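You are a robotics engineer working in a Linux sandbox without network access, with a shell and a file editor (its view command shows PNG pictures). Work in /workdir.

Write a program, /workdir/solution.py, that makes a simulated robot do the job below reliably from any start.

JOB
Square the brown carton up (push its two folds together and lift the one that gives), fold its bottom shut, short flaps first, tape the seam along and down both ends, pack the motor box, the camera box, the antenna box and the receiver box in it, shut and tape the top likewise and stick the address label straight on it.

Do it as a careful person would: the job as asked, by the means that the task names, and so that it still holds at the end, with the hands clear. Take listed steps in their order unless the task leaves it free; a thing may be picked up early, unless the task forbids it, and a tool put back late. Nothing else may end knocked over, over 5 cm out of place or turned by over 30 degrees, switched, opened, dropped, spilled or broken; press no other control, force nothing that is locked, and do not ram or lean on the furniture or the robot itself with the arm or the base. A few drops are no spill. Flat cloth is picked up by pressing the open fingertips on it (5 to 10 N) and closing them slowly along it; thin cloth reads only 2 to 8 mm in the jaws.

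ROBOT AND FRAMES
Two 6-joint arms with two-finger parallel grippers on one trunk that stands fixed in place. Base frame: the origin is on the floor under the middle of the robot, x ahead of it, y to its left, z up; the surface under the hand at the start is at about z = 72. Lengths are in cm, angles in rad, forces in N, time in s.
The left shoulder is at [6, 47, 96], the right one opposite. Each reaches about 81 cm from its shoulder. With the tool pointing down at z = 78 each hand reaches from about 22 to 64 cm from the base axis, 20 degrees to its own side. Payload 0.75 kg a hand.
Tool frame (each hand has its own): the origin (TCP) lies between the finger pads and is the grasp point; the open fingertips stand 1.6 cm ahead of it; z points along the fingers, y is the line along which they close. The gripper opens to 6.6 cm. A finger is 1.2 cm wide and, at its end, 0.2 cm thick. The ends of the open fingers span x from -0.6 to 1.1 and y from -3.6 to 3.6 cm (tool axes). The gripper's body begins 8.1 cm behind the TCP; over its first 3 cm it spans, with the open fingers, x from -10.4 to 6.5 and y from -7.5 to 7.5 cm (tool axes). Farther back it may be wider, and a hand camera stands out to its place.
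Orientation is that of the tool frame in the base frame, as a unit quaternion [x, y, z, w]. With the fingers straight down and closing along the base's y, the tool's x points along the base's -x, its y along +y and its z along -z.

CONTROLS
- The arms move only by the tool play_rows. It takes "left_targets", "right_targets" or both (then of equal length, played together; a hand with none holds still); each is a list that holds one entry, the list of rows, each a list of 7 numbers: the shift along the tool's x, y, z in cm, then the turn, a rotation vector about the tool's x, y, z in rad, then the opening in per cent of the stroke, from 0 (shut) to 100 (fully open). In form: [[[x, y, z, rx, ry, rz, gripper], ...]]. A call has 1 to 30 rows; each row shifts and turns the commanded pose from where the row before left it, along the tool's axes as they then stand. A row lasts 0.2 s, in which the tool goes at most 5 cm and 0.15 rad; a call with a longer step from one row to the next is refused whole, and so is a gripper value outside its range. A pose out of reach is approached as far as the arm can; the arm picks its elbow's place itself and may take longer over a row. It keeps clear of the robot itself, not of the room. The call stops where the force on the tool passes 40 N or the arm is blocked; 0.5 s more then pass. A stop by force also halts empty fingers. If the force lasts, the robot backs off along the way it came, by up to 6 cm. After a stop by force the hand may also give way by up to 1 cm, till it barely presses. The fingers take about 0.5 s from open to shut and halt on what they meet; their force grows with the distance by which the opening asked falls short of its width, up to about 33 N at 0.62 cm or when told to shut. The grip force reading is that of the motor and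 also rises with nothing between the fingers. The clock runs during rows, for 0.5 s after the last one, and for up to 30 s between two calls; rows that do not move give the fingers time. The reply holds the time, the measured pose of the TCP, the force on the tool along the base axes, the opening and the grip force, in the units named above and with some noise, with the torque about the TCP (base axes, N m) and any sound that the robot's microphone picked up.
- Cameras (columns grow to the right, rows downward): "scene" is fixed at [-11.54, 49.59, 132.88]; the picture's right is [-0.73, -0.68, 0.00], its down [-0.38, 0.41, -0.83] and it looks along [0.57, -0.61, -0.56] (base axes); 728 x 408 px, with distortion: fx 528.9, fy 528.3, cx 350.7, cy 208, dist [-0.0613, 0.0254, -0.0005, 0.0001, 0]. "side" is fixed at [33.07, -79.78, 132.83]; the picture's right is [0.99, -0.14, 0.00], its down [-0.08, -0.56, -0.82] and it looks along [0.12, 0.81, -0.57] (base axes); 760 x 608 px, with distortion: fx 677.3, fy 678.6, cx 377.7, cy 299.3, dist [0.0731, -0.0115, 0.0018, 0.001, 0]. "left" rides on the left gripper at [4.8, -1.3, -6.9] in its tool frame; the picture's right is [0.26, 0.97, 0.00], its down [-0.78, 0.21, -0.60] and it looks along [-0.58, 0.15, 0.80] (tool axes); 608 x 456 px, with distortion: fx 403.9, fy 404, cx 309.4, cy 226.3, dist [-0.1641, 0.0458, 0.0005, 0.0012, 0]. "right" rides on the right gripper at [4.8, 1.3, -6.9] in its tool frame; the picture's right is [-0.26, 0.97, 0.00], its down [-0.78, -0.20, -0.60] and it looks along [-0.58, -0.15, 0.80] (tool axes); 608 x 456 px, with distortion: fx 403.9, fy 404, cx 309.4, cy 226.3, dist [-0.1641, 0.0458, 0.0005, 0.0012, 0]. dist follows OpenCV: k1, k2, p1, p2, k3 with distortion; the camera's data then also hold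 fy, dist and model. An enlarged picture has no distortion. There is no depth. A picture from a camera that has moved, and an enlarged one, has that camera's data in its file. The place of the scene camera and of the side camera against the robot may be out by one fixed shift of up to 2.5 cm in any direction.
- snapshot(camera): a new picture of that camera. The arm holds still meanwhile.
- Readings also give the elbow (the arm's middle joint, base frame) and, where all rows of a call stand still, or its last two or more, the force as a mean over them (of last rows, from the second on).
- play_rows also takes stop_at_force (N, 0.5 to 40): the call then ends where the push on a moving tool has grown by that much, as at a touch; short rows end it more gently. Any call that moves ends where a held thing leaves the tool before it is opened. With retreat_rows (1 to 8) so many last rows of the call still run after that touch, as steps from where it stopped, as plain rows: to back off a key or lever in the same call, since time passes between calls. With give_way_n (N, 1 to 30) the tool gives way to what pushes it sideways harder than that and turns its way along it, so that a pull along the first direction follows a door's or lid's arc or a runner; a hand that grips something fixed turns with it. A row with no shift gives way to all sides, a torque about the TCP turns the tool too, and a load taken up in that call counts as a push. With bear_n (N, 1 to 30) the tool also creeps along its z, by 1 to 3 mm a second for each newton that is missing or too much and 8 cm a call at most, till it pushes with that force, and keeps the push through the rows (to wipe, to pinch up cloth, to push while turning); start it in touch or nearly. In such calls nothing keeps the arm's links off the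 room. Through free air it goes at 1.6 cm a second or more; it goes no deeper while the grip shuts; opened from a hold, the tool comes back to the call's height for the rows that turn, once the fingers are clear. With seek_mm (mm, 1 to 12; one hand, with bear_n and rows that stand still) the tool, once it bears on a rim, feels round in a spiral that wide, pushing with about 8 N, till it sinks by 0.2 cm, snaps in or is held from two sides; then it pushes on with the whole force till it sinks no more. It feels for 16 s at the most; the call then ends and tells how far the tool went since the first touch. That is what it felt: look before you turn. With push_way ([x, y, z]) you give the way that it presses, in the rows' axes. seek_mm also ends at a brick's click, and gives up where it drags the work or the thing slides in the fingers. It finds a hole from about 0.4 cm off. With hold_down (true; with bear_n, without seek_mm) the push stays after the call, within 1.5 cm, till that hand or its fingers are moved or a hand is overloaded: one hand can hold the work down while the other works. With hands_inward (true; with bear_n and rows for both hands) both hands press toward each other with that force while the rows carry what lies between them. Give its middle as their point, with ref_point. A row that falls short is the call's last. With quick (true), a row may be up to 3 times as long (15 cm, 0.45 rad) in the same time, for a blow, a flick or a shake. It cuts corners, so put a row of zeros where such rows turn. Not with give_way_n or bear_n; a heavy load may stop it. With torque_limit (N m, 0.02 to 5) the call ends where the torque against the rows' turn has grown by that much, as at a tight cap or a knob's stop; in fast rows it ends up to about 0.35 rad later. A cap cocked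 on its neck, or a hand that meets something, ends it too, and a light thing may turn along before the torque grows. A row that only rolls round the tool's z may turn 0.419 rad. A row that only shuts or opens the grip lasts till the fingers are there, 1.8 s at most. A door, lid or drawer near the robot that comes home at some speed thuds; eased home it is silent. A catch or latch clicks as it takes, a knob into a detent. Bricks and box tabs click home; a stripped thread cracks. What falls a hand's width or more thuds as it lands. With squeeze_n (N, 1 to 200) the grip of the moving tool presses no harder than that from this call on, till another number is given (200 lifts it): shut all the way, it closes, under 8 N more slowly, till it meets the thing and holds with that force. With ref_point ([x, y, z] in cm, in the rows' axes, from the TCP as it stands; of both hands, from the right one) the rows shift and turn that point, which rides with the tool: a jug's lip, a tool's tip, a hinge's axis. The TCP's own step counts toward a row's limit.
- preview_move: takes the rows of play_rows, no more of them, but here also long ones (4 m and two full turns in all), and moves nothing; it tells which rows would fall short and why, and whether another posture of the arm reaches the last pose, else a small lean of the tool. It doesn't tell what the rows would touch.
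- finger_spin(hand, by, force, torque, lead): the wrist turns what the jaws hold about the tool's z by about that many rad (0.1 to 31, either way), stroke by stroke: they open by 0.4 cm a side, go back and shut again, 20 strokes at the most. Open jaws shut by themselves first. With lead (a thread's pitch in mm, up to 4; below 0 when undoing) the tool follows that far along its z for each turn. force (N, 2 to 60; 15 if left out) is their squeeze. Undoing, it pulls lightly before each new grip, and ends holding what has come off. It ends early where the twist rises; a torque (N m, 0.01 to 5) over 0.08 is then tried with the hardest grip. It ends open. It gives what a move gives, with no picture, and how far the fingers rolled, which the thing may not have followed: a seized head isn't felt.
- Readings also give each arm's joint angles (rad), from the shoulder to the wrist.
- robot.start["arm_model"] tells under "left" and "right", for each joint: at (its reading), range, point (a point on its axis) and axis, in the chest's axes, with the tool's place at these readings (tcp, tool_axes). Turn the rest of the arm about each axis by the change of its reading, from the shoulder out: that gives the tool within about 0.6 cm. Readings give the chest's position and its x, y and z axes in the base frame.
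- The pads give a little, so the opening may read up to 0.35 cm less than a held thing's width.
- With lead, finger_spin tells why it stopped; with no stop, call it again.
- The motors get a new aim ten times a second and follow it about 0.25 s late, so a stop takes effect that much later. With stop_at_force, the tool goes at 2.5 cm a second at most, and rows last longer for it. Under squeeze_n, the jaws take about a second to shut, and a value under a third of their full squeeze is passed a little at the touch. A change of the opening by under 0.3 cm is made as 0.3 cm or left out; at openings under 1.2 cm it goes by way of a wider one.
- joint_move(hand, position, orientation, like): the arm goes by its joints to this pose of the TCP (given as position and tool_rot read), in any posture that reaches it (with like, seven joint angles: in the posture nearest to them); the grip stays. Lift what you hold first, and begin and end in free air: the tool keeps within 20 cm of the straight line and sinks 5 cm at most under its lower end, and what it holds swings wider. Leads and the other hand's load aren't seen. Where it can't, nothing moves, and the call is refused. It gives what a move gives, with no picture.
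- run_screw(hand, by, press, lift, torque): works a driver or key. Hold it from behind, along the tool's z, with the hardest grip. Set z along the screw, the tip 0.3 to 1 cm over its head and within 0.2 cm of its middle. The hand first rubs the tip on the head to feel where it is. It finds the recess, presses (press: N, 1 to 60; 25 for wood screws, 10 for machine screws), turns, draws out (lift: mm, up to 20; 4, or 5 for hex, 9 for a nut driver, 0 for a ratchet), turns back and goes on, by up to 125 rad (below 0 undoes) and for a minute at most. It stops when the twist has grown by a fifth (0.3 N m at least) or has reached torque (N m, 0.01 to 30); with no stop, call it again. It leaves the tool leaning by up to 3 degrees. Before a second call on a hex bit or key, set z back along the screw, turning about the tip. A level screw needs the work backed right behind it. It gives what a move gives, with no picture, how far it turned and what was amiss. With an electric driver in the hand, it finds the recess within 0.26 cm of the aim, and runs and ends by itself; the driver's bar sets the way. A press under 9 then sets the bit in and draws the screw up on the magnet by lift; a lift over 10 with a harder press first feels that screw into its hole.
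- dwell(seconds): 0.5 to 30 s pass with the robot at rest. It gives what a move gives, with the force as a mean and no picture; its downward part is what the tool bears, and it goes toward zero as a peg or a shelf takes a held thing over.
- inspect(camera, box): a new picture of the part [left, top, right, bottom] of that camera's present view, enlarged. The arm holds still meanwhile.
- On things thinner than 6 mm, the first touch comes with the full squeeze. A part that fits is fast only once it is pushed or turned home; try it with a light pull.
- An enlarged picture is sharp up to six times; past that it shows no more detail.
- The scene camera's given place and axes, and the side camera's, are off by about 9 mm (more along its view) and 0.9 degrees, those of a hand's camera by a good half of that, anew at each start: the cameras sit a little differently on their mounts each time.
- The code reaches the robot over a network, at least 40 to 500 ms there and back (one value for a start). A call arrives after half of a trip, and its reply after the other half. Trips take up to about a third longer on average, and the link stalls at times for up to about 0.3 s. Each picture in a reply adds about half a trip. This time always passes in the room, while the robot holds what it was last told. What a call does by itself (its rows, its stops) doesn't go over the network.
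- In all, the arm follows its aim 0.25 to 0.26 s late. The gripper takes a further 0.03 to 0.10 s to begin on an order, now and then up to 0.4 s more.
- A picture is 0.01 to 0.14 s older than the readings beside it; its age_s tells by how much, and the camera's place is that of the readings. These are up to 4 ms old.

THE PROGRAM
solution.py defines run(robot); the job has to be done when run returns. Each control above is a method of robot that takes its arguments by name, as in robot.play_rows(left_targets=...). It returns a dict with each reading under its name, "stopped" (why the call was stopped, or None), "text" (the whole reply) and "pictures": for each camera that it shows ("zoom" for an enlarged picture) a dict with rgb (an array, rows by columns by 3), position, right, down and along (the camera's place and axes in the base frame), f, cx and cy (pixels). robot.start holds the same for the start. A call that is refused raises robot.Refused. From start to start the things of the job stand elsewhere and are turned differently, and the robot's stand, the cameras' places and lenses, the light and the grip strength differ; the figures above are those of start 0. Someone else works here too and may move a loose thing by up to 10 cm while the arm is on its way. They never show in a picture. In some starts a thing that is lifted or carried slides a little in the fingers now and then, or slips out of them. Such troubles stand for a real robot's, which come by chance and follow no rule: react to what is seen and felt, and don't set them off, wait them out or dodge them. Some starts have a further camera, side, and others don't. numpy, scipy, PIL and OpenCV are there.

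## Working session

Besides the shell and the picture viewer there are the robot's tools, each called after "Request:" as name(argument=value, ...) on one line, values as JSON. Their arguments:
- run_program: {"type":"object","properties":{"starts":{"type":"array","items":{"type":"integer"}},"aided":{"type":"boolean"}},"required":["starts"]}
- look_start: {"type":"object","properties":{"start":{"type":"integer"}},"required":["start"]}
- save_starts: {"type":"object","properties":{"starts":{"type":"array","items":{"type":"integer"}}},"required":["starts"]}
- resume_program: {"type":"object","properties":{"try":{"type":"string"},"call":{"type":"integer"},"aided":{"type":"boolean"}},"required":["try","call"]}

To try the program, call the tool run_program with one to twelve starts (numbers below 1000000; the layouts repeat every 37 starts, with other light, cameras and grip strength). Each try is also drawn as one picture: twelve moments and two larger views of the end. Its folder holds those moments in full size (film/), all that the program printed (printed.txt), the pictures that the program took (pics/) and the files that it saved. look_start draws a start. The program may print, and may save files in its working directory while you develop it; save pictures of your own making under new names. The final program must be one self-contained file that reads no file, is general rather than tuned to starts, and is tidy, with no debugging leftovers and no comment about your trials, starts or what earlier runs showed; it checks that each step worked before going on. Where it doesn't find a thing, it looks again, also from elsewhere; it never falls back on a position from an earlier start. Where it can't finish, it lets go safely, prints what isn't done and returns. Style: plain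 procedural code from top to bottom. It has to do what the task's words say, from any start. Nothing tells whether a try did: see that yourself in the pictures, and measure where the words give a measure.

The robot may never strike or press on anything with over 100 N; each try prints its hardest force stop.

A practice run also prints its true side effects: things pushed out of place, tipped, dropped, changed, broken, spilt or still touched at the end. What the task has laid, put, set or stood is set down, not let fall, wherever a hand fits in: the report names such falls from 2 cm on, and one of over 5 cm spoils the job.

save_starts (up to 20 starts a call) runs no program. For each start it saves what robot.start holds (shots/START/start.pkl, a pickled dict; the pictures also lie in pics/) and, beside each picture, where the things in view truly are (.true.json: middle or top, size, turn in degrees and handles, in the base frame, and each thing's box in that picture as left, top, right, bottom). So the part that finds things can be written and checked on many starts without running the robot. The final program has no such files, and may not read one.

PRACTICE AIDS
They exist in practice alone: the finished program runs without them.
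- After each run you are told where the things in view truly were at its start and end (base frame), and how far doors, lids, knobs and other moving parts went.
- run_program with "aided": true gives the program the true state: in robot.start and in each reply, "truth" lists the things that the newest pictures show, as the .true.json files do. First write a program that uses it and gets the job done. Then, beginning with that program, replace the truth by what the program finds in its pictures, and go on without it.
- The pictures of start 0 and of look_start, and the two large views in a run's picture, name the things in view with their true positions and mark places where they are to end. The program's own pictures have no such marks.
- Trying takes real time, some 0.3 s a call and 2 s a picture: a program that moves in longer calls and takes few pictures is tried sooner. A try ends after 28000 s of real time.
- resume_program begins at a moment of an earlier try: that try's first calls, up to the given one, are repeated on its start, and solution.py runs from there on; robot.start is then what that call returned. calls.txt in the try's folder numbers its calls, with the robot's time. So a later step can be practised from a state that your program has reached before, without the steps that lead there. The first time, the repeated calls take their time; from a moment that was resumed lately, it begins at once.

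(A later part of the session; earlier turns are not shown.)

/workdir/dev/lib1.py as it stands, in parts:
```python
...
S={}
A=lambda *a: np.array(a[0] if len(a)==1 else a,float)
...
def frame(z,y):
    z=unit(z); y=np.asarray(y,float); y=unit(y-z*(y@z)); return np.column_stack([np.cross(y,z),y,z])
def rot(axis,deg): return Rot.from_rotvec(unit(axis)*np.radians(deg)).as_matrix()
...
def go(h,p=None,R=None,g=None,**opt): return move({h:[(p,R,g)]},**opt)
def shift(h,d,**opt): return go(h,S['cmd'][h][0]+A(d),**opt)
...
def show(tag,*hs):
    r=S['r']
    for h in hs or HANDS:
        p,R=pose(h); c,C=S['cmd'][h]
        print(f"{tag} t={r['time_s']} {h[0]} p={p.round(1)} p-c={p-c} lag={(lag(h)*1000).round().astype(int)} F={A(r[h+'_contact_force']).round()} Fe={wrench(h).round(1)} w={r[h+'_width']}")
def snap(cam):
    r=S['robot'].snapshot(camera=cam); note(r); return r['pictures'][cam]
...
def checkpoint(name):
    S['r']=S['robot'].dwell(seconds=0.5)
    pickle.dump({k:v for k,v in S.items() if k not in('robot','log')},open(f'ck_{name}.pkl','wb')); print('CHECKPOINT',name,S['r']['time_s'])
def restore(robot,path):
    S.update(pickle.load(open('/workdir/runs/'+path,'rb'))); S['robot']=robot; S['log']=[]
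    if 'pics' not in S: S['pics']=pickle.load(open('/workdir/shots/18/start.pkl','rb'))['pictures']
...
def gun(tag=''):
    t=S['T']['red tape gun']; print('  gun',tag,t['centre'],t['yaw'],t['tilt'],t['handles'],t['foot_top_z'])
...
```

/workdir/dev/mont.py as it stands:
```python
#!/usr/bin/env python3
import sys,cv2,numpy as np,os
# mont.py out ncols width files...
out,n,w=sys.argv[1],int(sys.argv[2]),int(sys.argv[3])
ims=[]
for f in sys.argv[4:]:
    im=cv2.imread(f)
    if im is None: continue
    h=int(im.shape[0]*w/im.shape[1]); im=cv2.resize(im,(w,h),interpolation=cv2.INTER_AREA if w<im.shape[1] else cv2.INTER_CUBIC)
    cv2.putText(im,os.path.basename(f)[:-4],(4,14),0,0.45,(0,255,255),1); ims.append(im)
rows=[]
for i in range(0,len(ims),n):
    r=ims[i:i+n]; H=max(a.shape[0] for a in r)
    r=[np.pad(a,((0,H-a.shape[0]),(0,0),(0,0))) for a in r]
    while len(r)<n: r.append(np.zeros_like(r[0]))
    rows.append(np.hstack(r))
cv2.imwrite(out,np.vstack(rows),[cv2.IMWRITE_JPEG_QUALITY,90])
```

Request:
resume_program(try="014_start18", call=32, aided=true)

```text
start 18: the program ran to its end; ended at 104 s after 50 calls; force stops 0; side effects: ct gun is still touched; picture: runs/015_start18/film.png
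truly, at the start (base frame, cm): brown carton middle [41.5, -1.5, 72.2], turned -90.0 degrees; motor box middle [36.5, 33.3, 74.0], turned 87.0 degrees; brown carton inside top [37.0, -1.5, 79.8], turned -90.0 degrees; camera box middle [29.5, 20.0, 73.8], turned -96.0 degrees; antenna box middle [44.6, 27.9, 73.4], turned 112.0 degrees; receiver box middle [38.5, 18.8, 73.2], turned -4.0 degrees; address label middle [51.8, 27.0, 79.5], turned -90.0 degrees; brown carton left bottom flap middle [33.0, 2.0, 72.8], turned to 0.0 degrees (shut 90.0, open 0.0); label feeder middle [55.6, 27.0, 75.7], turned -90.0 degrees; brown carton front bottom flap middle [32.6, -1.5, 72.2], turned to 0.0 degrees (shut 90.0, open 0.0); brown carton left wall middle [41.5, 2.0, 72.8], turned to 2.0 degrees (shut 90.0, open 0.0); brown carton back bottom flap middle [32.6, -16.5, 73.1], turned to 0.0 degrees (shut 90.0, open 0.0); brown carton back wall middle [41.5, -16.5, 73.1], turned to 178.0 degrees (shut 90.0, open 0.0); brown carton left top flap middle [50.0, 2.0, 72.8], turned to 0.0 degrees (shut 90.0, open 0.0); brown carton front top flap middle [50.4, -1.5, 72.2], turned to 0.0 degrees (shut 90.0, open 0.0); brown carton back top flap middle [50.4, -16.5, 73.1], turned to 0.0 degrees (shut 90.0, open 0.0)
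truly, at the end (base frame, cm): brown carton middle [41.5, -1.5, 72.2], turned -90.0 degrees; motor box middle [36.5, 33.3, 74.0], turned 87.0 degrees; brown carton inside top [37.0, -1.5, 79.8], turned -90.0 degrees; camera box middle [29.5, 20.0, 73.8], turned -96.0 degrees; antenna box middle [44.6, 27.9, 73.4], turned 112.0 degrees; receiver box middle [38.5, 18.8, 73.2], turned -4.0 degrees; address label middle [51.8, 27.0, 79.5], turned -90.0 degrees; brown carton left bottom flap middle [33.0, 2.0, 72.8], turned to 0.0 degrees (shut 90.0, open 0.0); brown carton front bottom flap middle [32.6, -1.5, 72.2], turned to 0.1 degrees (shut 90.0, open 0.0); red tape gun middle [39.1, -19.2, 94.0], turned -91.0 degrees; brown carton left wall middle [41.5, 2.0, 72.8], turned to 2.0 degrees (shut 90.0, open 0.0); brown carton back bottom flap middle [32.6, -16.5, 73.1], turned to 0.0 degrees (shut 90.0, open 0.0); brown carton back wall middle [41.5, -16.5, 73.1], turned to 178.0 degrees (shut 90.0, open 0.0); brown carton left top flap middle [50.0, 2.0, 72.8], turned to 0.0 degrees (shut 90.0, open 0.0); brown carton front top flap middle [50.4, -1.5, 72.2], turned to -0.0 degrees (shut 90.0, open 0.0); brown carton back top flap middle [50.4, -16.5, 73.1], turned to 0.0 degrees (shut 90.0, open 0.0)
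truly, parts that move: brown carton left bottom flap turns from 90 (shut) to 0 (open) degrees: 0 at the start, 0 to 0 on the way, 0 at the end; brown carton front bottom flap turns from 90 (shut) to 0 (open) degrees: 0 at the start, 0 to 0.1 on the way, 0.1 at the end; brown carton left wall turns from 90 (shut) to 0 (open) degrees: 2 at the start, 2 to 2 on the way, 2 at the end; brown carton back bottom flap turns from 90 (shut) to 0 (open) degrees: 0 at the start, 0 to 0 on the way, 0 at the end; brown carton back wall turns from 90 (shut) to 0 (open) degrees: 178 at the start, 178 to 178 on the way, 178 at the end; brown carton left top flap turns from 90 (shut) to 0 (open) degrees: 0 at the start, 0 to 0 on the way, 0 at the end; brown carton front top flap turns from 90 (shut) to 0 (open) degrees: 0 at the start, 0 to 0 on the way, -0 at the end; brown carton back top flap turns from 90 (shut) to 0 (open) degrees: 0 at the start, 0 to 0 on the way, 0 at the end
n  [38.9, -5.8, 88.9] -100.0 90 [[38.9, -7.3, 98.3]] [73.3, 104.4]
down t=74.8 r p=[38.3 -7.2 99.9] p-c=[ 0.34 -0.16 -0.62] lag=[  3 -17   9  10  -8  -1] F=[18. 22.  4.] Fe=[-0.6 -1.5 -3.3] w=2.18
  gun  [38.9, -5.7, 88.5] -94.0 90 [[38.9, -7.2, 97.9]] [73.0, 104.0]
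down t=76.4 r p=[38.3 -7.2 99.9] p-c=[ 0.33 -0.19  0.09] lag=[  3  -6  13  10 -10  -1] F=[15. 19.  8.] Fe=[-1. -2.  3.] w=2.18
  gun  [39.0, -5.7, 88.5] -85.0 90 [[38.9, -7.2, 97.9]] [73.0, 104.0]
down t=78.1 r p=[38.2 -7.1 99.6] p-c=[ 0.25 -0.08  0.51] lag=[ 1  4 10 10 -4 -2] F=[12. 16.  6.] Fe=[-0.3 -0.9  5.7] w=2.24
  gun  [38.9, -6.2, 88.1] -88.0 90 [[38.8, -7.2, 97.6]] [72.3, 104.0]
CHECKPOINT down 79.9
drag t=81.9 r p=[38.3 -9.7 99.2] p-c=[ 0.31 -0.18  0.08] lag=[ 3  0  3 11  0  1] F=[13. 17.  6.] Fe=[ 0.4 -0.3  1.1] w=2.29
     [-0.59, 0.09, -0.02]
  gun  [38.9, -9.2, 87.8] -91.0 90 [[38.9, -9.8, 97.3]] [71.8, 103.8]
drag t=84.8 r p=[ 38.3 -12.1  99.1] p-c=[ 0.28 -0.14  0.01] lag=[ 2 -2  4  9  0  1] F=[13. 16.  4.] Fe=[ 0.4 -0.2  0.7] w=2.29
     [-0.53, 0.09, 0.02]
  gun  [38.9, -11.7, 87.7] -91.0 90 [[38.9, -12.3, 97.2]] [71.7, 103.7]
drag t=87.8 r p=[ 38.2 -14.7  99. ] p-c=[ 0.21 -0.23 -0.07] lag=[ 3 -1  0  8  0  0] F=[14. 14.  3.] Fe=[ 0.3 -0.4 -0.7] w=2.29
     [-0.49, 0.08, -0.04]
  gun  [38.8, -14.3, 87.6] -92.0 90 [[38.8, -14.9, 97.1]] [71.6, 103.6]
drag t=90.6 r p=[ 38.2 -17.3  99. ] p-c=[ 0.21 -0.31 -0.12] lag=[ 5 -1 -2  7  0  2] F=[13. 13.  2.] Fe=[ 0.4 -0.4 -1.5] w=2.29
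     [-0.45, 0.16, 0.05]
  gun  [38.7, -16.8, 87.5] -94.0 90 [[38.8, -17.4, 97.0]] [71.5, 103.5]
drag t=93.6 r p=[ 38.2 -19.8  98.9] p-c=[ 0.18 -0.34 -0.2 ] lag=[ 8 -2 -4  3  1  4] F=[14. 12. -1.] Fe=[ 0.5 -0.3 -2.9] w=2.29
     [-0.35, 0.26, -0.04]
  gun  [38.7, -19.4, 87.4] -96.0 91 [[38.8, -20.0, 96.9]] [71.4, 103.5]
CHECKPOINT dragged 95.9
up t=97.7 r p=[ 38.5 -19.7 101.4] p-c=[ 0.46 -0.16  0.32] lag=[10 -2 14  1 -4  5] F=[  1.   0. -12.] Fe=[-0.1 -1.   6. ] w=2.29
     [0.1, -0.29, -0.03]
  gun  [39.1, -19.0, 90.0] -92.0 90 [[39.1, -19.7, 99.5]] [74.1, 106.0]
up t=100.5 r p=[ 38.5 -19.7 103.5] p-c=[ 0.49 -0.22  0.38] lag=[12 -4 18  0 -8  7] F=[  1.   1. -12.] Fe=[-0.8 -1.7  7.5] w=2.29
     [0.11, -0.3, -0.02]
  gun  [39.1, -19.1, 92.1] -93.0 90 [[39.1, -19.8, 101.6]] [76.1, 108.0]
up t=103.3 r p=[ 38.5 -19.8 105.4] p-c=[ 0.49 -0.3   0.33] lag=[11 -1 13  4 -4  6] F=[ -0.  -0. -12.] Fe=[ 0.  -1.1  5.8] w=2.29
     [0.26, -0.17, 0.03]
  gun  [39.1, -19.2, 94.0] -92.0 90 [[39.1, -19.9, 103.5]] [78.1, 110.0]
```

```bash
cd /workdir; head -20 runs/015_start18/printed.txt; python3 dev/mont.py v/a.jpg 4 480 $(ls runs/015_start18/pics/*{left,right}.png | sort | sed -n '1,2p;6,20p') $(ls runs/015_start18/pics/*zoom.png | sed -n '3p;6p;9p')
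```

```text
over t=64.1 r p=[ 38.4  -7.1 104. ] p-c=[ 0.37 -0.14  0.01] lag=[ 3 -7 12 12 -4 -1] F=[7. 9. 2.] Fe=[-0.1 -0.9  1.9] w=2.18
     [-0.27, 0.2, 0.03]
  gun  [39.1, -5.6, 92.6] -57.0 89 [[39.0, -7.2, 102.0]] [77.1, 108.1]
CHECKPOINT over 66.8
down t=68.0 r p=[ 38.4  -7.1 102.7] p-c=[ 0.36 -0.14 -0.58] lag=[  3 -15   7  10  -4  -1] F=[16. 21.  4.] Fe=[-0.2 -1.  -3.6] w=2.18
  gun  [38.9, -5.7, 91.3] -91.0 90 [[38.9, -7.2, 100.7]] [75.8, 106.8]
down t=69.7 r p=[ 38.4  -7.1 101.7] p-c=[ 0.35 -0.13 -0.87] lag=[  3 -20   4  10  -4  -1] F=[20. 24.  4.] Fe=[-0.  -0.8 -6.3] w=2.18
  gun  [38.9, -5.8, 90.3] -99.0 90 [[38.9, -7.2, 99.7]] [74.8, 105.9]
down t=71.3 r p=[ 38.3  -7.2 101. ] p-c=[ 0.33 -0.17 -0.89] lag=[  3 -19   3  11  -4  -1] F=[19. 24.  3.] Fe=[-0.1 -0.9 -6.5] w=2.18
  gun  [38.9, -5.8, 89.6] -100.0 90 [[38.9, -7.2, 99.0]] [74.0, 105.1]
down t=73.1 r p=[ 38.3  -7.2 100.3] p-c=[ 0.33 -0.18 -0.88] lag=[  3 -20   4  11  -5  -2] F=[19. 24.  1.] Fe=[-0.2 -1.  -6.3] w=2.18
  gun  [38.9, -5.8, 88.9] -100.0 90 [[38.9, -7.3, 98.3]] [73.3, 104.4]
down t=74.8 r p=[38.3 -7.2 99.9] p-c=[ 0.34 -0.16 -0.62] lag=[  3 -17   9  10  -8  -1] F=[18. 22.  4.] Fe=[-0.6 -1.5 -3.3] w=2.18
  gun  [38.9, -5.7, 88.5] -94.0 90 [[38.9, -7.2, 97.9]] [73.0, 104.0]
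down t=76.4 r p=[38.3 -7.2 99.9] p-c=[ 0.33 -0.19  0.09] lag=[  3  -6  13  10 -10  -1] F=[15. 19.  8.] Fe=[-1. -2.  3.] w=2.18
  gun  [39.0, -5.7, 88.5] -85.0 90 [[38.9, -7.2, 97.9]] [73.0, 104.0]
down t=78.1 r p=[38.2 -7.1 99.6] p-c=[ 0.25 -0.08  0.51] lag=[ 1  4 10 10 -4 -2] F=[12. 16.  6.] Fe=[-0.3 -0.9  5.7] w=2.24
  gun  [38.9, -6.2, 88.1] -88.0 90 [[38.8, -7.2, 97.6]] [72.3, 104.0]
CHECKPOINT down 79.9
drag t=81.9 r p=[38.3 -9.7 99.2] p-c=[ 0.31 -0.18  0.08] lag=[ 3  0  3 11  0  1] F=[13. 17.  6.] Fe=[ 0.4 -0.3  1.1] w=2.29
```

View /workdir/v/a.jpg

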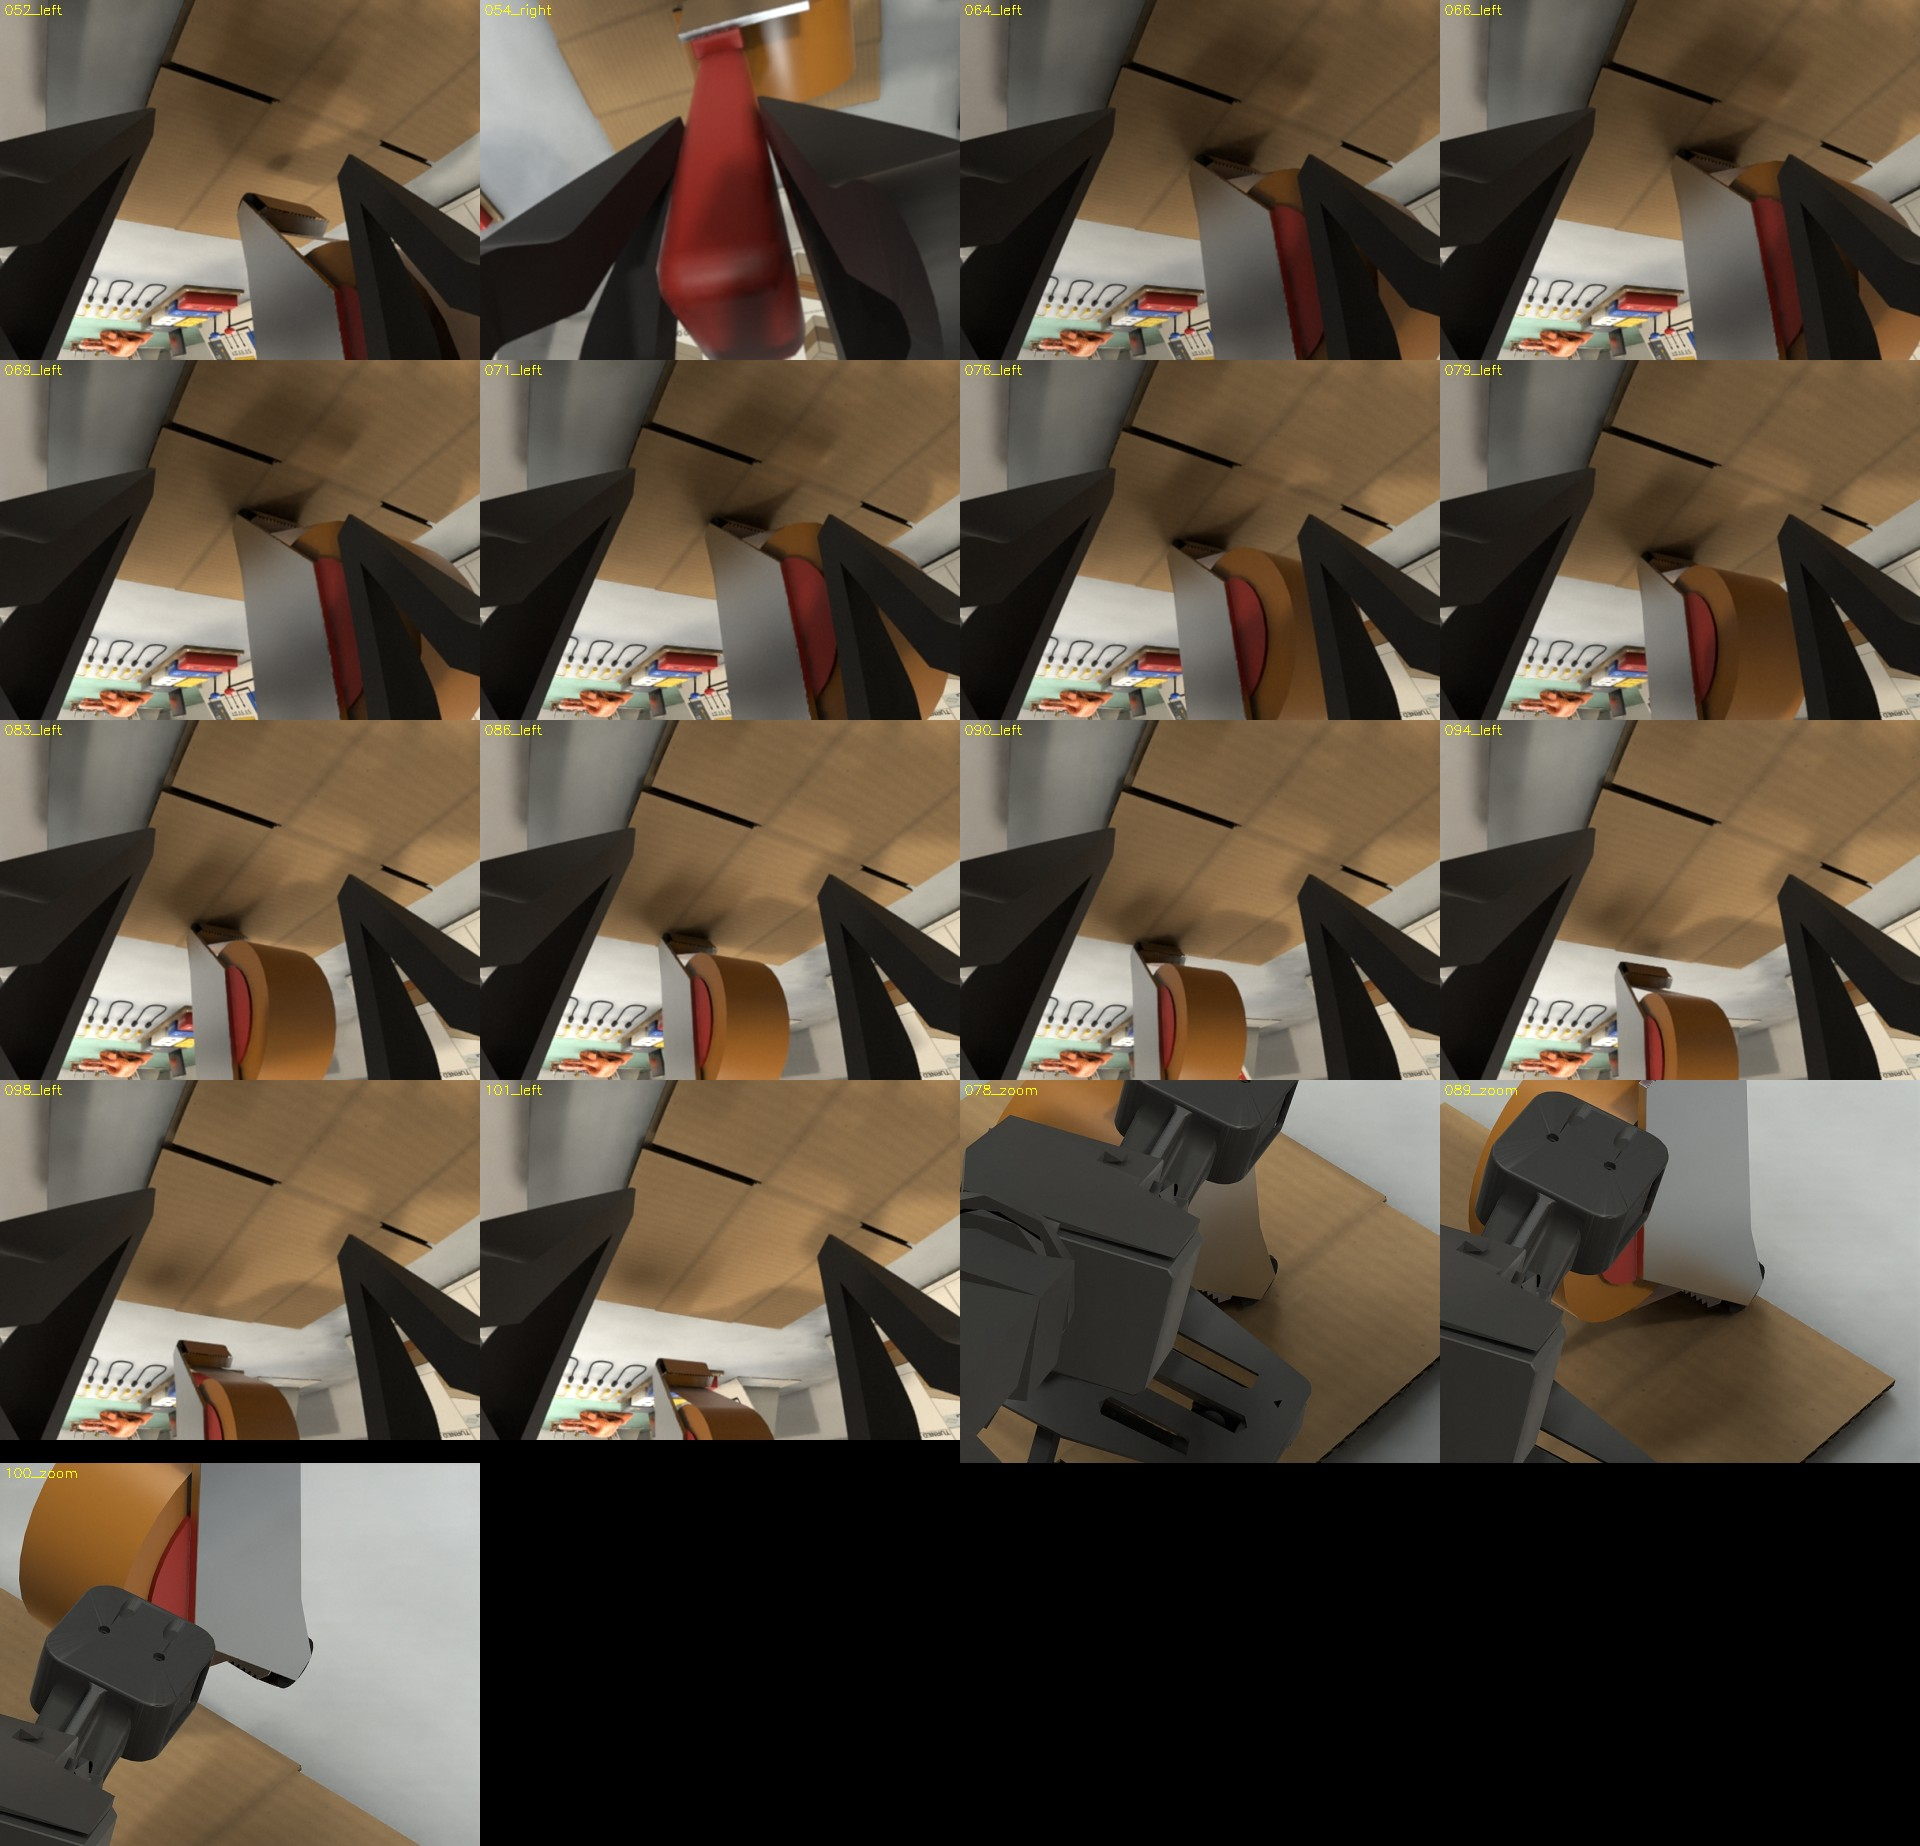

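```bash
cd /workdir; grep dwell runs/015_start18/calls.txt; cat > dev/e9.py <<'E'
def main(robot):
    restore(robot,'015_start18/ck_over.pkl')
    u=A(1,0,0); v=A(0,1,0); R=frame(-Z,v)
    def see(tag,pic=True):
        show(tag,'right'); t=S['r']['text']; print('   ',[k for k in S['r'] if k not in K],S['r'].get('sound')); snap('left'); gun()
    K=set(S['r'])
    go('right',[38,-11,102],rot(u,7)@R,v=1,learn=True)
    go('right',[38,-11,100.5],v=1); see('near')
    for k in range(5):
        shift('right',-0.7*Z,v=0.5); see('down')
    checkpoint('down')
    for k in range(4):
        shift('right',-3*v,v=0.5); see('drag')
    checkpoint('dragged')
    for k in range(3):
        shift('right',2.5*Z,v=0.5); see('up')
    print(S['r']['text'])
E
dev/b dev/lib1.py dev/e9.py; python3 dev/mock.py 18 015_start18/ck_over.pkl | grep -i -E "mock|error|unreach"
```

```text
18 28.1 s dwell
32 49.1 s dwell
42 66.8 s dwell
57 79.9 s dwell
73 95.9 s dwell
00:28:39
MOCK OK 14 calls 87.6 s
```

Request:
resume_program(try="015_start18", call=42, aided=true)

```text
start 18: the program ran to its end; ended at 100 s after 29 calls; force stops 0; side effects: ct gun is still touched; picture: runs/016_start18/film.png
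truly, at the start (base frame, cm): brown carton middle [41.5, -1.5, 72.2], turned -90.0 degrees; motor box middle [36.5, 33.3, 74.0], turned 87.0 degrees; brown carton inside top [37.0, -1.5, 79.8], turned -90.0 degrees; camera box middle [29.5, 20.0, 73.8], turned -96.0 degrees; antenna box middle [44.6, 27.9, 73.4], turned 112.0 degrees; receiver box middle [38.5, 18.8, 73.2], turned -4.0 degrees; address label middle [51.8, 27.0, 79.5], turned -90.0 degrees; brown carton left bottom flap middle [33.0, 2.0, 72.8], turned to 0.0 degrees (shut 90.0, open 0.0); label feeder middle [55.6, 27.0, 75.7], turned -90.0 degrees; brown carton front bottom flap middle [32.6, -1.5, 72.2], turned to 0.0 degrees (shut 90.0, open 0.0); brown carton left wall middle [41.5, 2.0, 72.8], turned to 2.0 degrees (shut 90.0, open 0.0); brown carton back bottom flap middle [32.6, -16.5, 73.1], turned to 0.0 degrees (shut 90.0, open 0.0); brown carton back wall middle [41.5, -16.5, 73.1], turned to 178.0 degrees (shut 90.0, open 0.0); brown carton left top flap middle [50.0, 2.0, 72.8], turned to 0.0 degrees (shut 90.0, open 0.0); brown carton front top flap middle [50.4, -1.5, 72.2], turned to 0.0 degrees (shut 90.0, open 0.0); brown carton back top flap middle [50.4, -16.5, 73.1], turned to 0.0 degrees (shut 90.0, open 0.0)
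truly, at the end (base frame, cm): brown carton middle [41.5, -1.5, 72.2], turned -90.0 degrees; motor box middle [36.5, 33.3, 74.0], turned 87.0 degrees; brown carton inside top [37.0, -1.5, 79.8], turned -90.0 degrees; camera box middle [29.5, 20.0, 73.8], turned -96.0 degrees; antenna box middle [44.6, 27.9, 73.4], turned 112.0 degrees; receiver box middle [38.5, 18.8, 73.2], turned -4.0 degrees; address label middle [51.8, 27.0, 79.5], turned -90.0 degrees; brown carton left bottom flap middle [33.0, 2.0, 72.8], turned to 0.0 degrees (shut 90.0, open 0.0); brown carton front bottom flap middle [32.6, -1.5, 72.2], turned to 0.1 degrees (shut 90.0, open 0.0); red tape gun middle [39.0, -20.5, 94.5], turned 96.0 degrees; brown carton left wall middle [41.5, 2.0, 72.8], turned to 2.0 degrees (shut 90.0, open 0.0); brown carton back bottom flap middle [32.6, -16.5, 73.1], turned to 0.0 degrees (shut 90.0, open 0.0); brown carton back wall middle [41.5, -16.5, 73.1], turned to 178.0 degrees (shut 90.0, open 0.0); brown carton left top flap middle [50.0, 2.0, 72.8], turned to 0.0 degrees (shut 90.0, open 0.0); brown carton front top flap middle [50.4, -1.5, 72.2], turned to 0.0 degrees (shut 90.0, open 0.0); brown carton back top flap middle [50.4, -16.5, 73.1], turned to 0.0 degrees (shut 90.0, open 0.0)
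truly, parts that move: brown carton left bottom flap turns from 90 (shut) to 0 (open) degrees: 0 at the start, 0 to 0 on the way, 0 at the end; brown carton front bottom flap turns from 90 (shut) to 0 (open) degrees: 0 at the start, 0 to 0.1 on the way, 0.1 at the end; brown carton left wall turns from 90 (shut) to 0 (open) degrees: 2 at the start, 2 to 2 on the way, 2 at the end; brown carton back bottom flap turns from 90 (shut) to 0 (open) degrees: 0 at the start, 0 to 0 on the way, 0 at the end; brown carton back wall turns from 90 (shut) to 0 (open) degrees: 178 at the start, 178 to 178 on the way, 178 at the end; brown carton left top flap turns from 90 (shut) to 0 (open) degrees: 0 at the start, 0 to 0 on the way, 0 at the end; brown carton front top flap turns from 90 (shut) to 0 (open) degrees: 0 at the start, 0 to 0 on the way, 0 at the end; brown carton back top flap turns from 90 (shut) to 0 (open) degrees: 0 at the start, 0 to 0 on the way, 0 at the end
ts allow a turn about the tool's z of"] None
  gun  [38.7, -9.7, 89.2] 85.0 89 [[38.6, -13.0, 98.2]] [73.0, 105.5]
drag t=84.8 r p=[ 38.2 -16.3  99.1] p-c=[0.19 0.68 2.14] lag=[ -1  33  21 -18   6   3] F=[ 9.  9. 13.] Fe=[-0.  -0.1 16.5] w=2.29
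    ["right joints allow a turn about the tool's z of"] None
  gun  [38.8, -11.7, 89.4] 88.0 89 [[38.7, -16.1, 97.9]] [72.9, 106.0]
drag t=87.5 r p=[ 38.1 -19.2  99. ] p-c=[0.1  0.77 2.03] lag=[ -3  34  17 -23   8   4] F=[ 8.  7. 14.] Fe=[ 0.3  0.5 16.2] w=2.29
    ["right joints allow a turn about the tool's z of"] None
  gun  [38.8, -14.6, 89.4] 88.0 89 [[38.7, -19.0, 97.8]] [72.8, 105.9]
drag t=90.3 r p=[ 38.2 -22.2  99. ] p-c=[0.19 0.78 1.95] lag=[ -2  33  18 -26   8   8] F=[ 7.  6. 15.] Fe=[ 0.3  0.4 18.1] w=2.29
    ["right joints allow a turn about the tool's z of"] None
  gun  [38.8, -17.6, 89.3] 88.0 89 [[38.8, -22.0, 97.7]] [72.7, 105.8]
CHECKPOINT dragged 92.1
up t=94.1 r p=[ 38.5 -23.2 100.5] p-c=[ 0.54 -0.18  1.04] lag=[ 7 12 19  9 -4  1] F=[ -4.  -3. -10.] Fe=[-0.6 -1.9  7.8] w=2.18
    ["right joints allow a turn about the tool's z of"] None
  gun  [39.1, -20.3, 90.0] 91.0 90 [[39.1, -23.0, 99.1]] [74.1, 105.9]
up t=96.6 r p=[ 38.5 -23.2 102.5] p-c=[ 0.54 -0.19  0.54] lag=[ 6  1 17 11 -3  7] F=[  1.   1. -13.] Fe=[-0.1 -1.3  4.2] w=2.18
    ["right joints allow a turn about the tool's z of"] None
  gun  [39.0, -20.4, 92.0] 96.0 91 [[39.1, -23.0, 101.1]] [76.0, 107.9]
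up t=99.1 r p=[ 38.6 -23.3 105.1] p-c=[ 0.56 -0.32  0.58] lag=[ 9  1 18 11 -4 11] F=[  2.   1. -11.] Fe=[-0.3 -1.9  7.4] w=2.18
    ["right joints allow a turn about the tool's z of"] None
  gun  [39.0, -20.5, 94.5] 96.0 91 [[39.1, -23.2, 103.6]] [78.6, 110.4]
time_s: 99.1
left_position: [31.48, -0.07, 83.63]
left_tool_rot: [0.61, 0.774, -0.054, 0.159]
left_contact_force: [0.7, 0.0, -0.2]
left_wrist_torque: [-0.03, -0.03, -0.01]
left_width: 6.6
left_grasp_force: 0.1
left_joint angles: [1.086, 0.572, 0.0, 1.541, -0.047, 0.691, -0.22]
left_elbow: [15.89, 28.22, 118.0]
right_position: [38.34, -23.37, 104.93]
right_tool_rot: [0.008, 0.998, 0.061, 0.006]
right_contact_force: [1.9, 1.3, -11.4]
right_wrist_torque: [0.11, -0.2, 0.0]
right_width: 2.18
right_grasp_force: 20.9
right_joint angles: [0.583, 0.086, 0.0, 1.506, 0.096, 1.473, 0.593]
right_elbow: [13.09, -42.3, 125.4]
right joints allow a turn about the tool's z of: [2.443, -3.665]
chest position: [-0.01, -0.01, 95.99]
chest axes: [[1.0, 0.0, -0.0001], [0.0, 1.0, 0.0], [0.0001, 0.0, 1.0]]
```

```bash
cd /workdir; grep -v "joints allow" runs/016_start18/printed.txt | head -14; python3 dev/mont.py v/a.jpg 4 480 $(ls runs/016_start18/pics/*left.png | sort | sed -n '2p;4p;6p;7p;8p;10p;11p;13p')
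```

```text
near t=69.8 r p=[ 38.2 -11.1 100.2] p-c=[ 0.21 -0.1  -0.27] lag=[ 5 -6  1  0  1  0] F=[ 9. 10. -1.] Fe=[ 0.4 -0.2  2.5] w=2.18
  gun  [38.7, -8.1, 89.1] 92.0 90 [[38.8, -10.9, 98.2]] [73.1, 105.0]
down t=71.5 r p=[ 38.2 -10.9 100.2] p-c=[0.2  0.05 0.41] lag=[ 5  0 13 -5 -6  2] F=[ 9.  9. 12.] Fe=[-1.  -1.7  8.9] w=2.18
  gun  [38.8, -7.9, 89.1] 89.0 90 [[38.8, -10.7, 98.2]] [73.1, 105.0]
down t=73.2 r p=[ 38.1 -10.6 100.1] p-c=[0.11 0.38 1.03] lag=[-1 10 17 -7  1  0] F=[ 7.  8. 18.] Fe=[-0.3 -0.3  7.7] w=2.21
  gun  [38.7, -7.7, 89.0] 87.0 90 [[38.7, -10.4, 98.2]] [73.1, 104.9]
down t=74.9 r p=[ 38.2 -10.4 100.1] p-c=[0.17 0.57 1.67] lag=[  0  14  31 -13  -6  -1] F=[ 5.  5. 21.] Fe=[-1.6 -1.9 14.3] w=2.24
  gun  [38.8, -7.6, 89.0] 88.0 90 [[38.7, -10.1, 98.1]] [73.1, 104.9]
down t=76.6 r p=[ 38.2 -10.3  99.7] p-c=[0.18 0.73 1.99] lag=[ -2  19  33 -14  -3   1] F=[ 7.  9. 26.] Fe=[-1.3 -1.4 14.7] w=2.29
  gun  [38.8, -7.8, 88.8] 80.0 89 [[38.7, -10.0, 98.1]] [73.1, 104.5]
down t=78.3 r p=[ 38.2 -10.3  99.6] p-c=[0.22 0.72 2.58] lag=[ -3  29  36 -11  -5   2] F=[ 7.  8. 32.] Fe=[-1.7 -1.9 15.7] w=2.31
  gun  [38.9, -7.8, 88.8] 80.0 89 [[38.8, -10.0, 98.1]] [73.1, 104.5]
CHECKPOINT down 80.1
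drag t=82.3 r p=[ 38.  -13.2  99.5] p-c=[0.05 0.76 2.55] lag=[ -3  38  23 -19   3   0] F=[ 7.  7. 17.] Fe=[-0.7 -0.5 17.3] w=2.18
```

View /workdir/v/a.jpg

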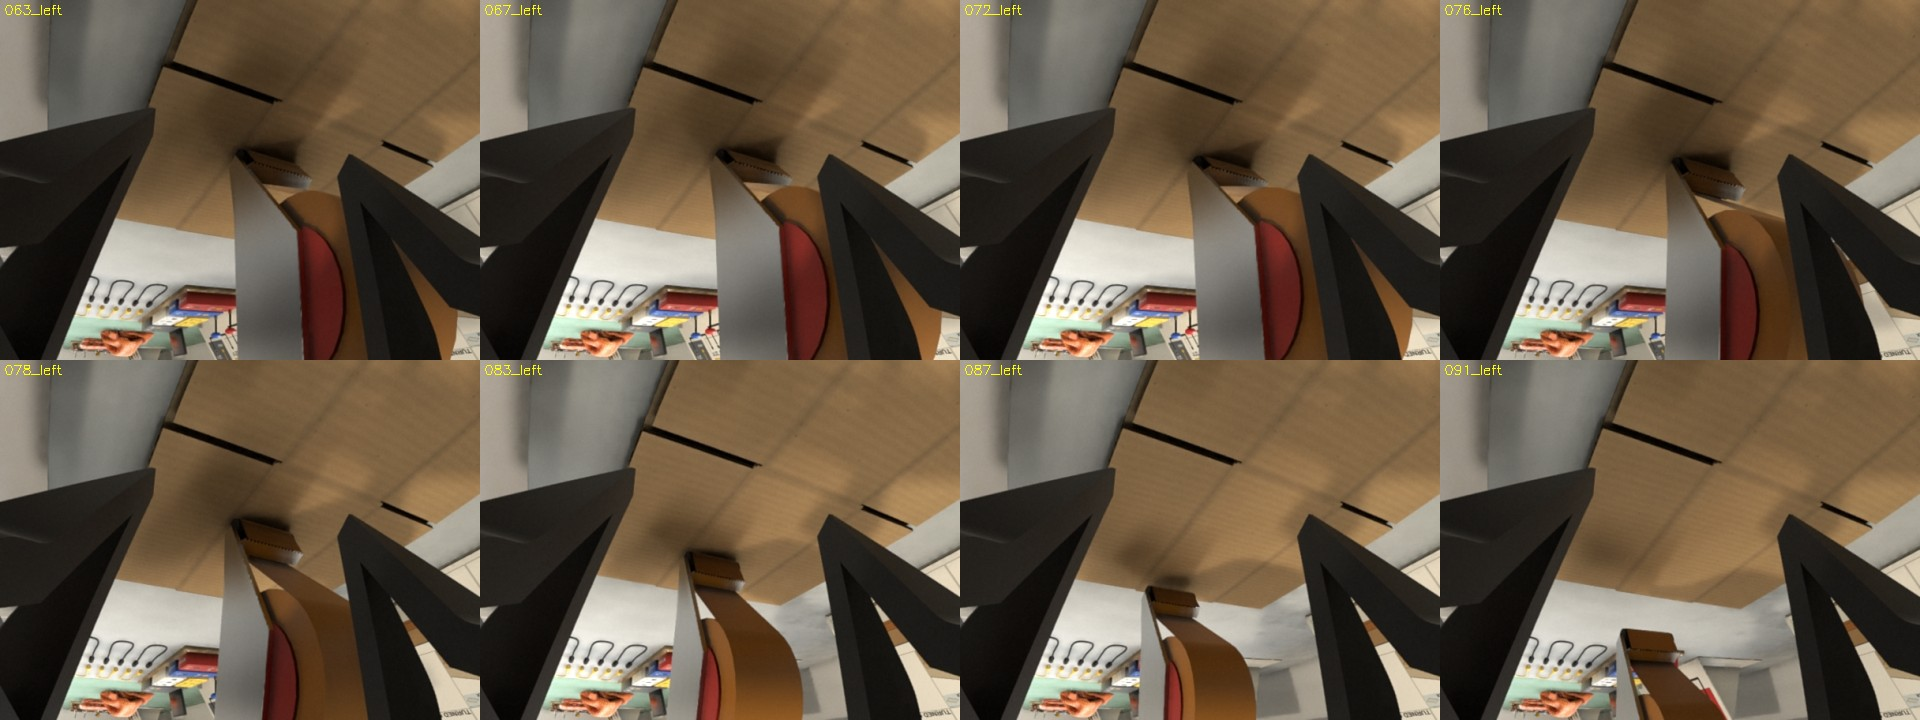

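```bash
cd /workdir; cat runs/010_start18/printed.txt | cut -c1-190 | tail -22; python3 dev/mont.py v/a.jpg 3 640 $(ls runs/010_start18/pics/*side.png | sed -n '5p;7p;8p;10p;11p;13p')
```

```text
push t=11.5 l p=[41.8 11.1 73.6] p-c=[0.3  0.33 0.03] lag=[ 7  3 -5 -7  7  5] F=[0. 2. 2.] Fe=[ 1.7 -0.6 -0.7] w=0.0
push t=11.5 r p=[ 41.7 -28.   74.3] p-c=[ 0.2  -0.35  0.18] lag=[11  5 -2  0 -2  2] F=[-9. -6.  5.] Fe=[-0.4 -1.9  4.5] w=5.3
   carton [41.5, -1.1, 72.2] -91.0 0 Bb=0 Bt=0 BW=178 Fb=0 Ft=0 Lb=0 Lt=0 LW=2
push t=13.0 l p=[42.  11.3 73.5] p-c=[0.54 0.55 0.01] lag=[13  3 -6 -9  9  7] F=[0. 4. 2.] Fe=[ 2.2 -0.2 -0.3] w=0.0
push t=13.0 r p=[ 41.9 -27.8  74.3] p-c=[ 0.4  -0.71  0.16] lag=[20  5 -2  3  0  7] F=[-9. -8.  4.] Fe=[-0.2 -3.2  6.2] w=5.3
   carton [41.5, -0.8, 72.2] -91.0 0 Bb=0 Bt=0 BW=178 Fb=0 Ft=0 Lb=0 Lt=0 LW=2
th10 t=15.1 r p=[ 41.5 -27.7  76.6] p-c=[ 0.04 -0.8  -0.17] lag=[18 -2 -3 14 -6 -3] F=[  8.  -0. -10.] Fe=[-1.8 -3.9  5.6] w=5.3
   carton [41.5, -0.8, 72.9] -91.0 4 Bb=0 Bt=0 BW=178 Fb=0 Ft=0 Lb=0 Lt=0 LW=2
th25 t=17.2 r p=[ 41.9 -26.9  80.4] p-c=[ 0.43 -1.25 -0.08] lag=[32  1 -5  7 -3 14] F=[-1. -7. -7.] Fe=[-0.6 -5.3  9.6] w=5.3
   carton [41.4, -0.5, 74.0] -91.0 10 Bb=0 Bt=0 BW=178 Fb=0 Ft=0 Lb=0 Lt=0 LW=2
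th45 t=20.1 r p=[ 42.5 -25.1  84.8] p-c=[ 1.   -2.42  0.05] lag=[57 10 -9 22 -5 16] F=[ -1. -12.  -6.] Fe=[-1.1 -9.7 15.4] w=5.3
   carton [41.4, 0.4, 74.8] -91.0 14 Bb=0 Bt=0 BW=171 Fb=-0 Ft=0 Lb=0 Lt=0 LW=9 Rb=-0
th65 t=23.0 r p=[ 41.7 -19.2  87.9] p-c=[ 0.23 -0.8   0.14] lag=[13 11 -9 18  1 -5] F=[-11.  -8.   1.] Fe=[ 0.1 -2.   0.5] w=5.3
   carton [40.9, -0.8, 72.5] -91.0 1 Bb=0 Bt=0 BW=117.1 Fb=-0 Ft=-0 Lb=0 Lt=0 LW=62.9 Rb=-0
th80 t=25.2 r p=[ 41.7 -15.5  89. ] p-c=[ 0.21 -0.78  0.09] lag=[ 12  11 -12  14   0  -1] F=[-11.  -9.   0.] Fe=[ 0.1 -1.8  0.8] w=5.3
   carton [40.9, -0.9, 72.5] -91.0 1 Bb=0 Bt=0 BW=100.7 Fb=-0 Ft=-0 Lb=0 Lt=0 LW=79.3 Rb=-0
th90 t=27.2 r p=[ 42.  -13.   89.2] p-c=[ 0.47 -0.97  0.03] lag=[16  8 -7 21 -4 -8] F=[-12. -11.  -0.] Fe=[-0.4 -2.9  1.2] w=5.3
   carton [40.8, -1.0, 72.4] -91.0 0 Bb=0 Bt=0 BW=90.7 Fb=-0 Ft=-0 Lb=0 Lt=0 LW=89.3 Rb=-0 Rt=-0
th100 t=29.3 r p=[ 42.7 -11.3  88.9] p-c=[ 1.2  -1.88 -0.05] lag=[36  8 -9 29 -9  3] F=[-11. -16.   0.] Fe=[-0.9 -6.6  6.4] w=5.3
   carton [41.3, -3.9, 72.8] -91.0 1 Bb=0 Bt=0 BW=72 Fb=-0 Ft=-0 Lb=0 Lt=0 LW=108 Rb=-0 Rt=-0
   carton [40.8, -1.4, 72.2] -90.0 0 Bb=0 Bt=0 BW=132.8 Fb=0.1 Ft=0 Lb=0 Lt=0 LW=47.2 Rb=-0 Rt=-0
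   carton [40.8, -1.4, 72.2] -90.0 0 Bb=0 Bt=0 BW=132.8 Fb=0.1 Ft=0 Lb=0 Lt=0 LW=47.2 Rb=-0 Rt=-0
```

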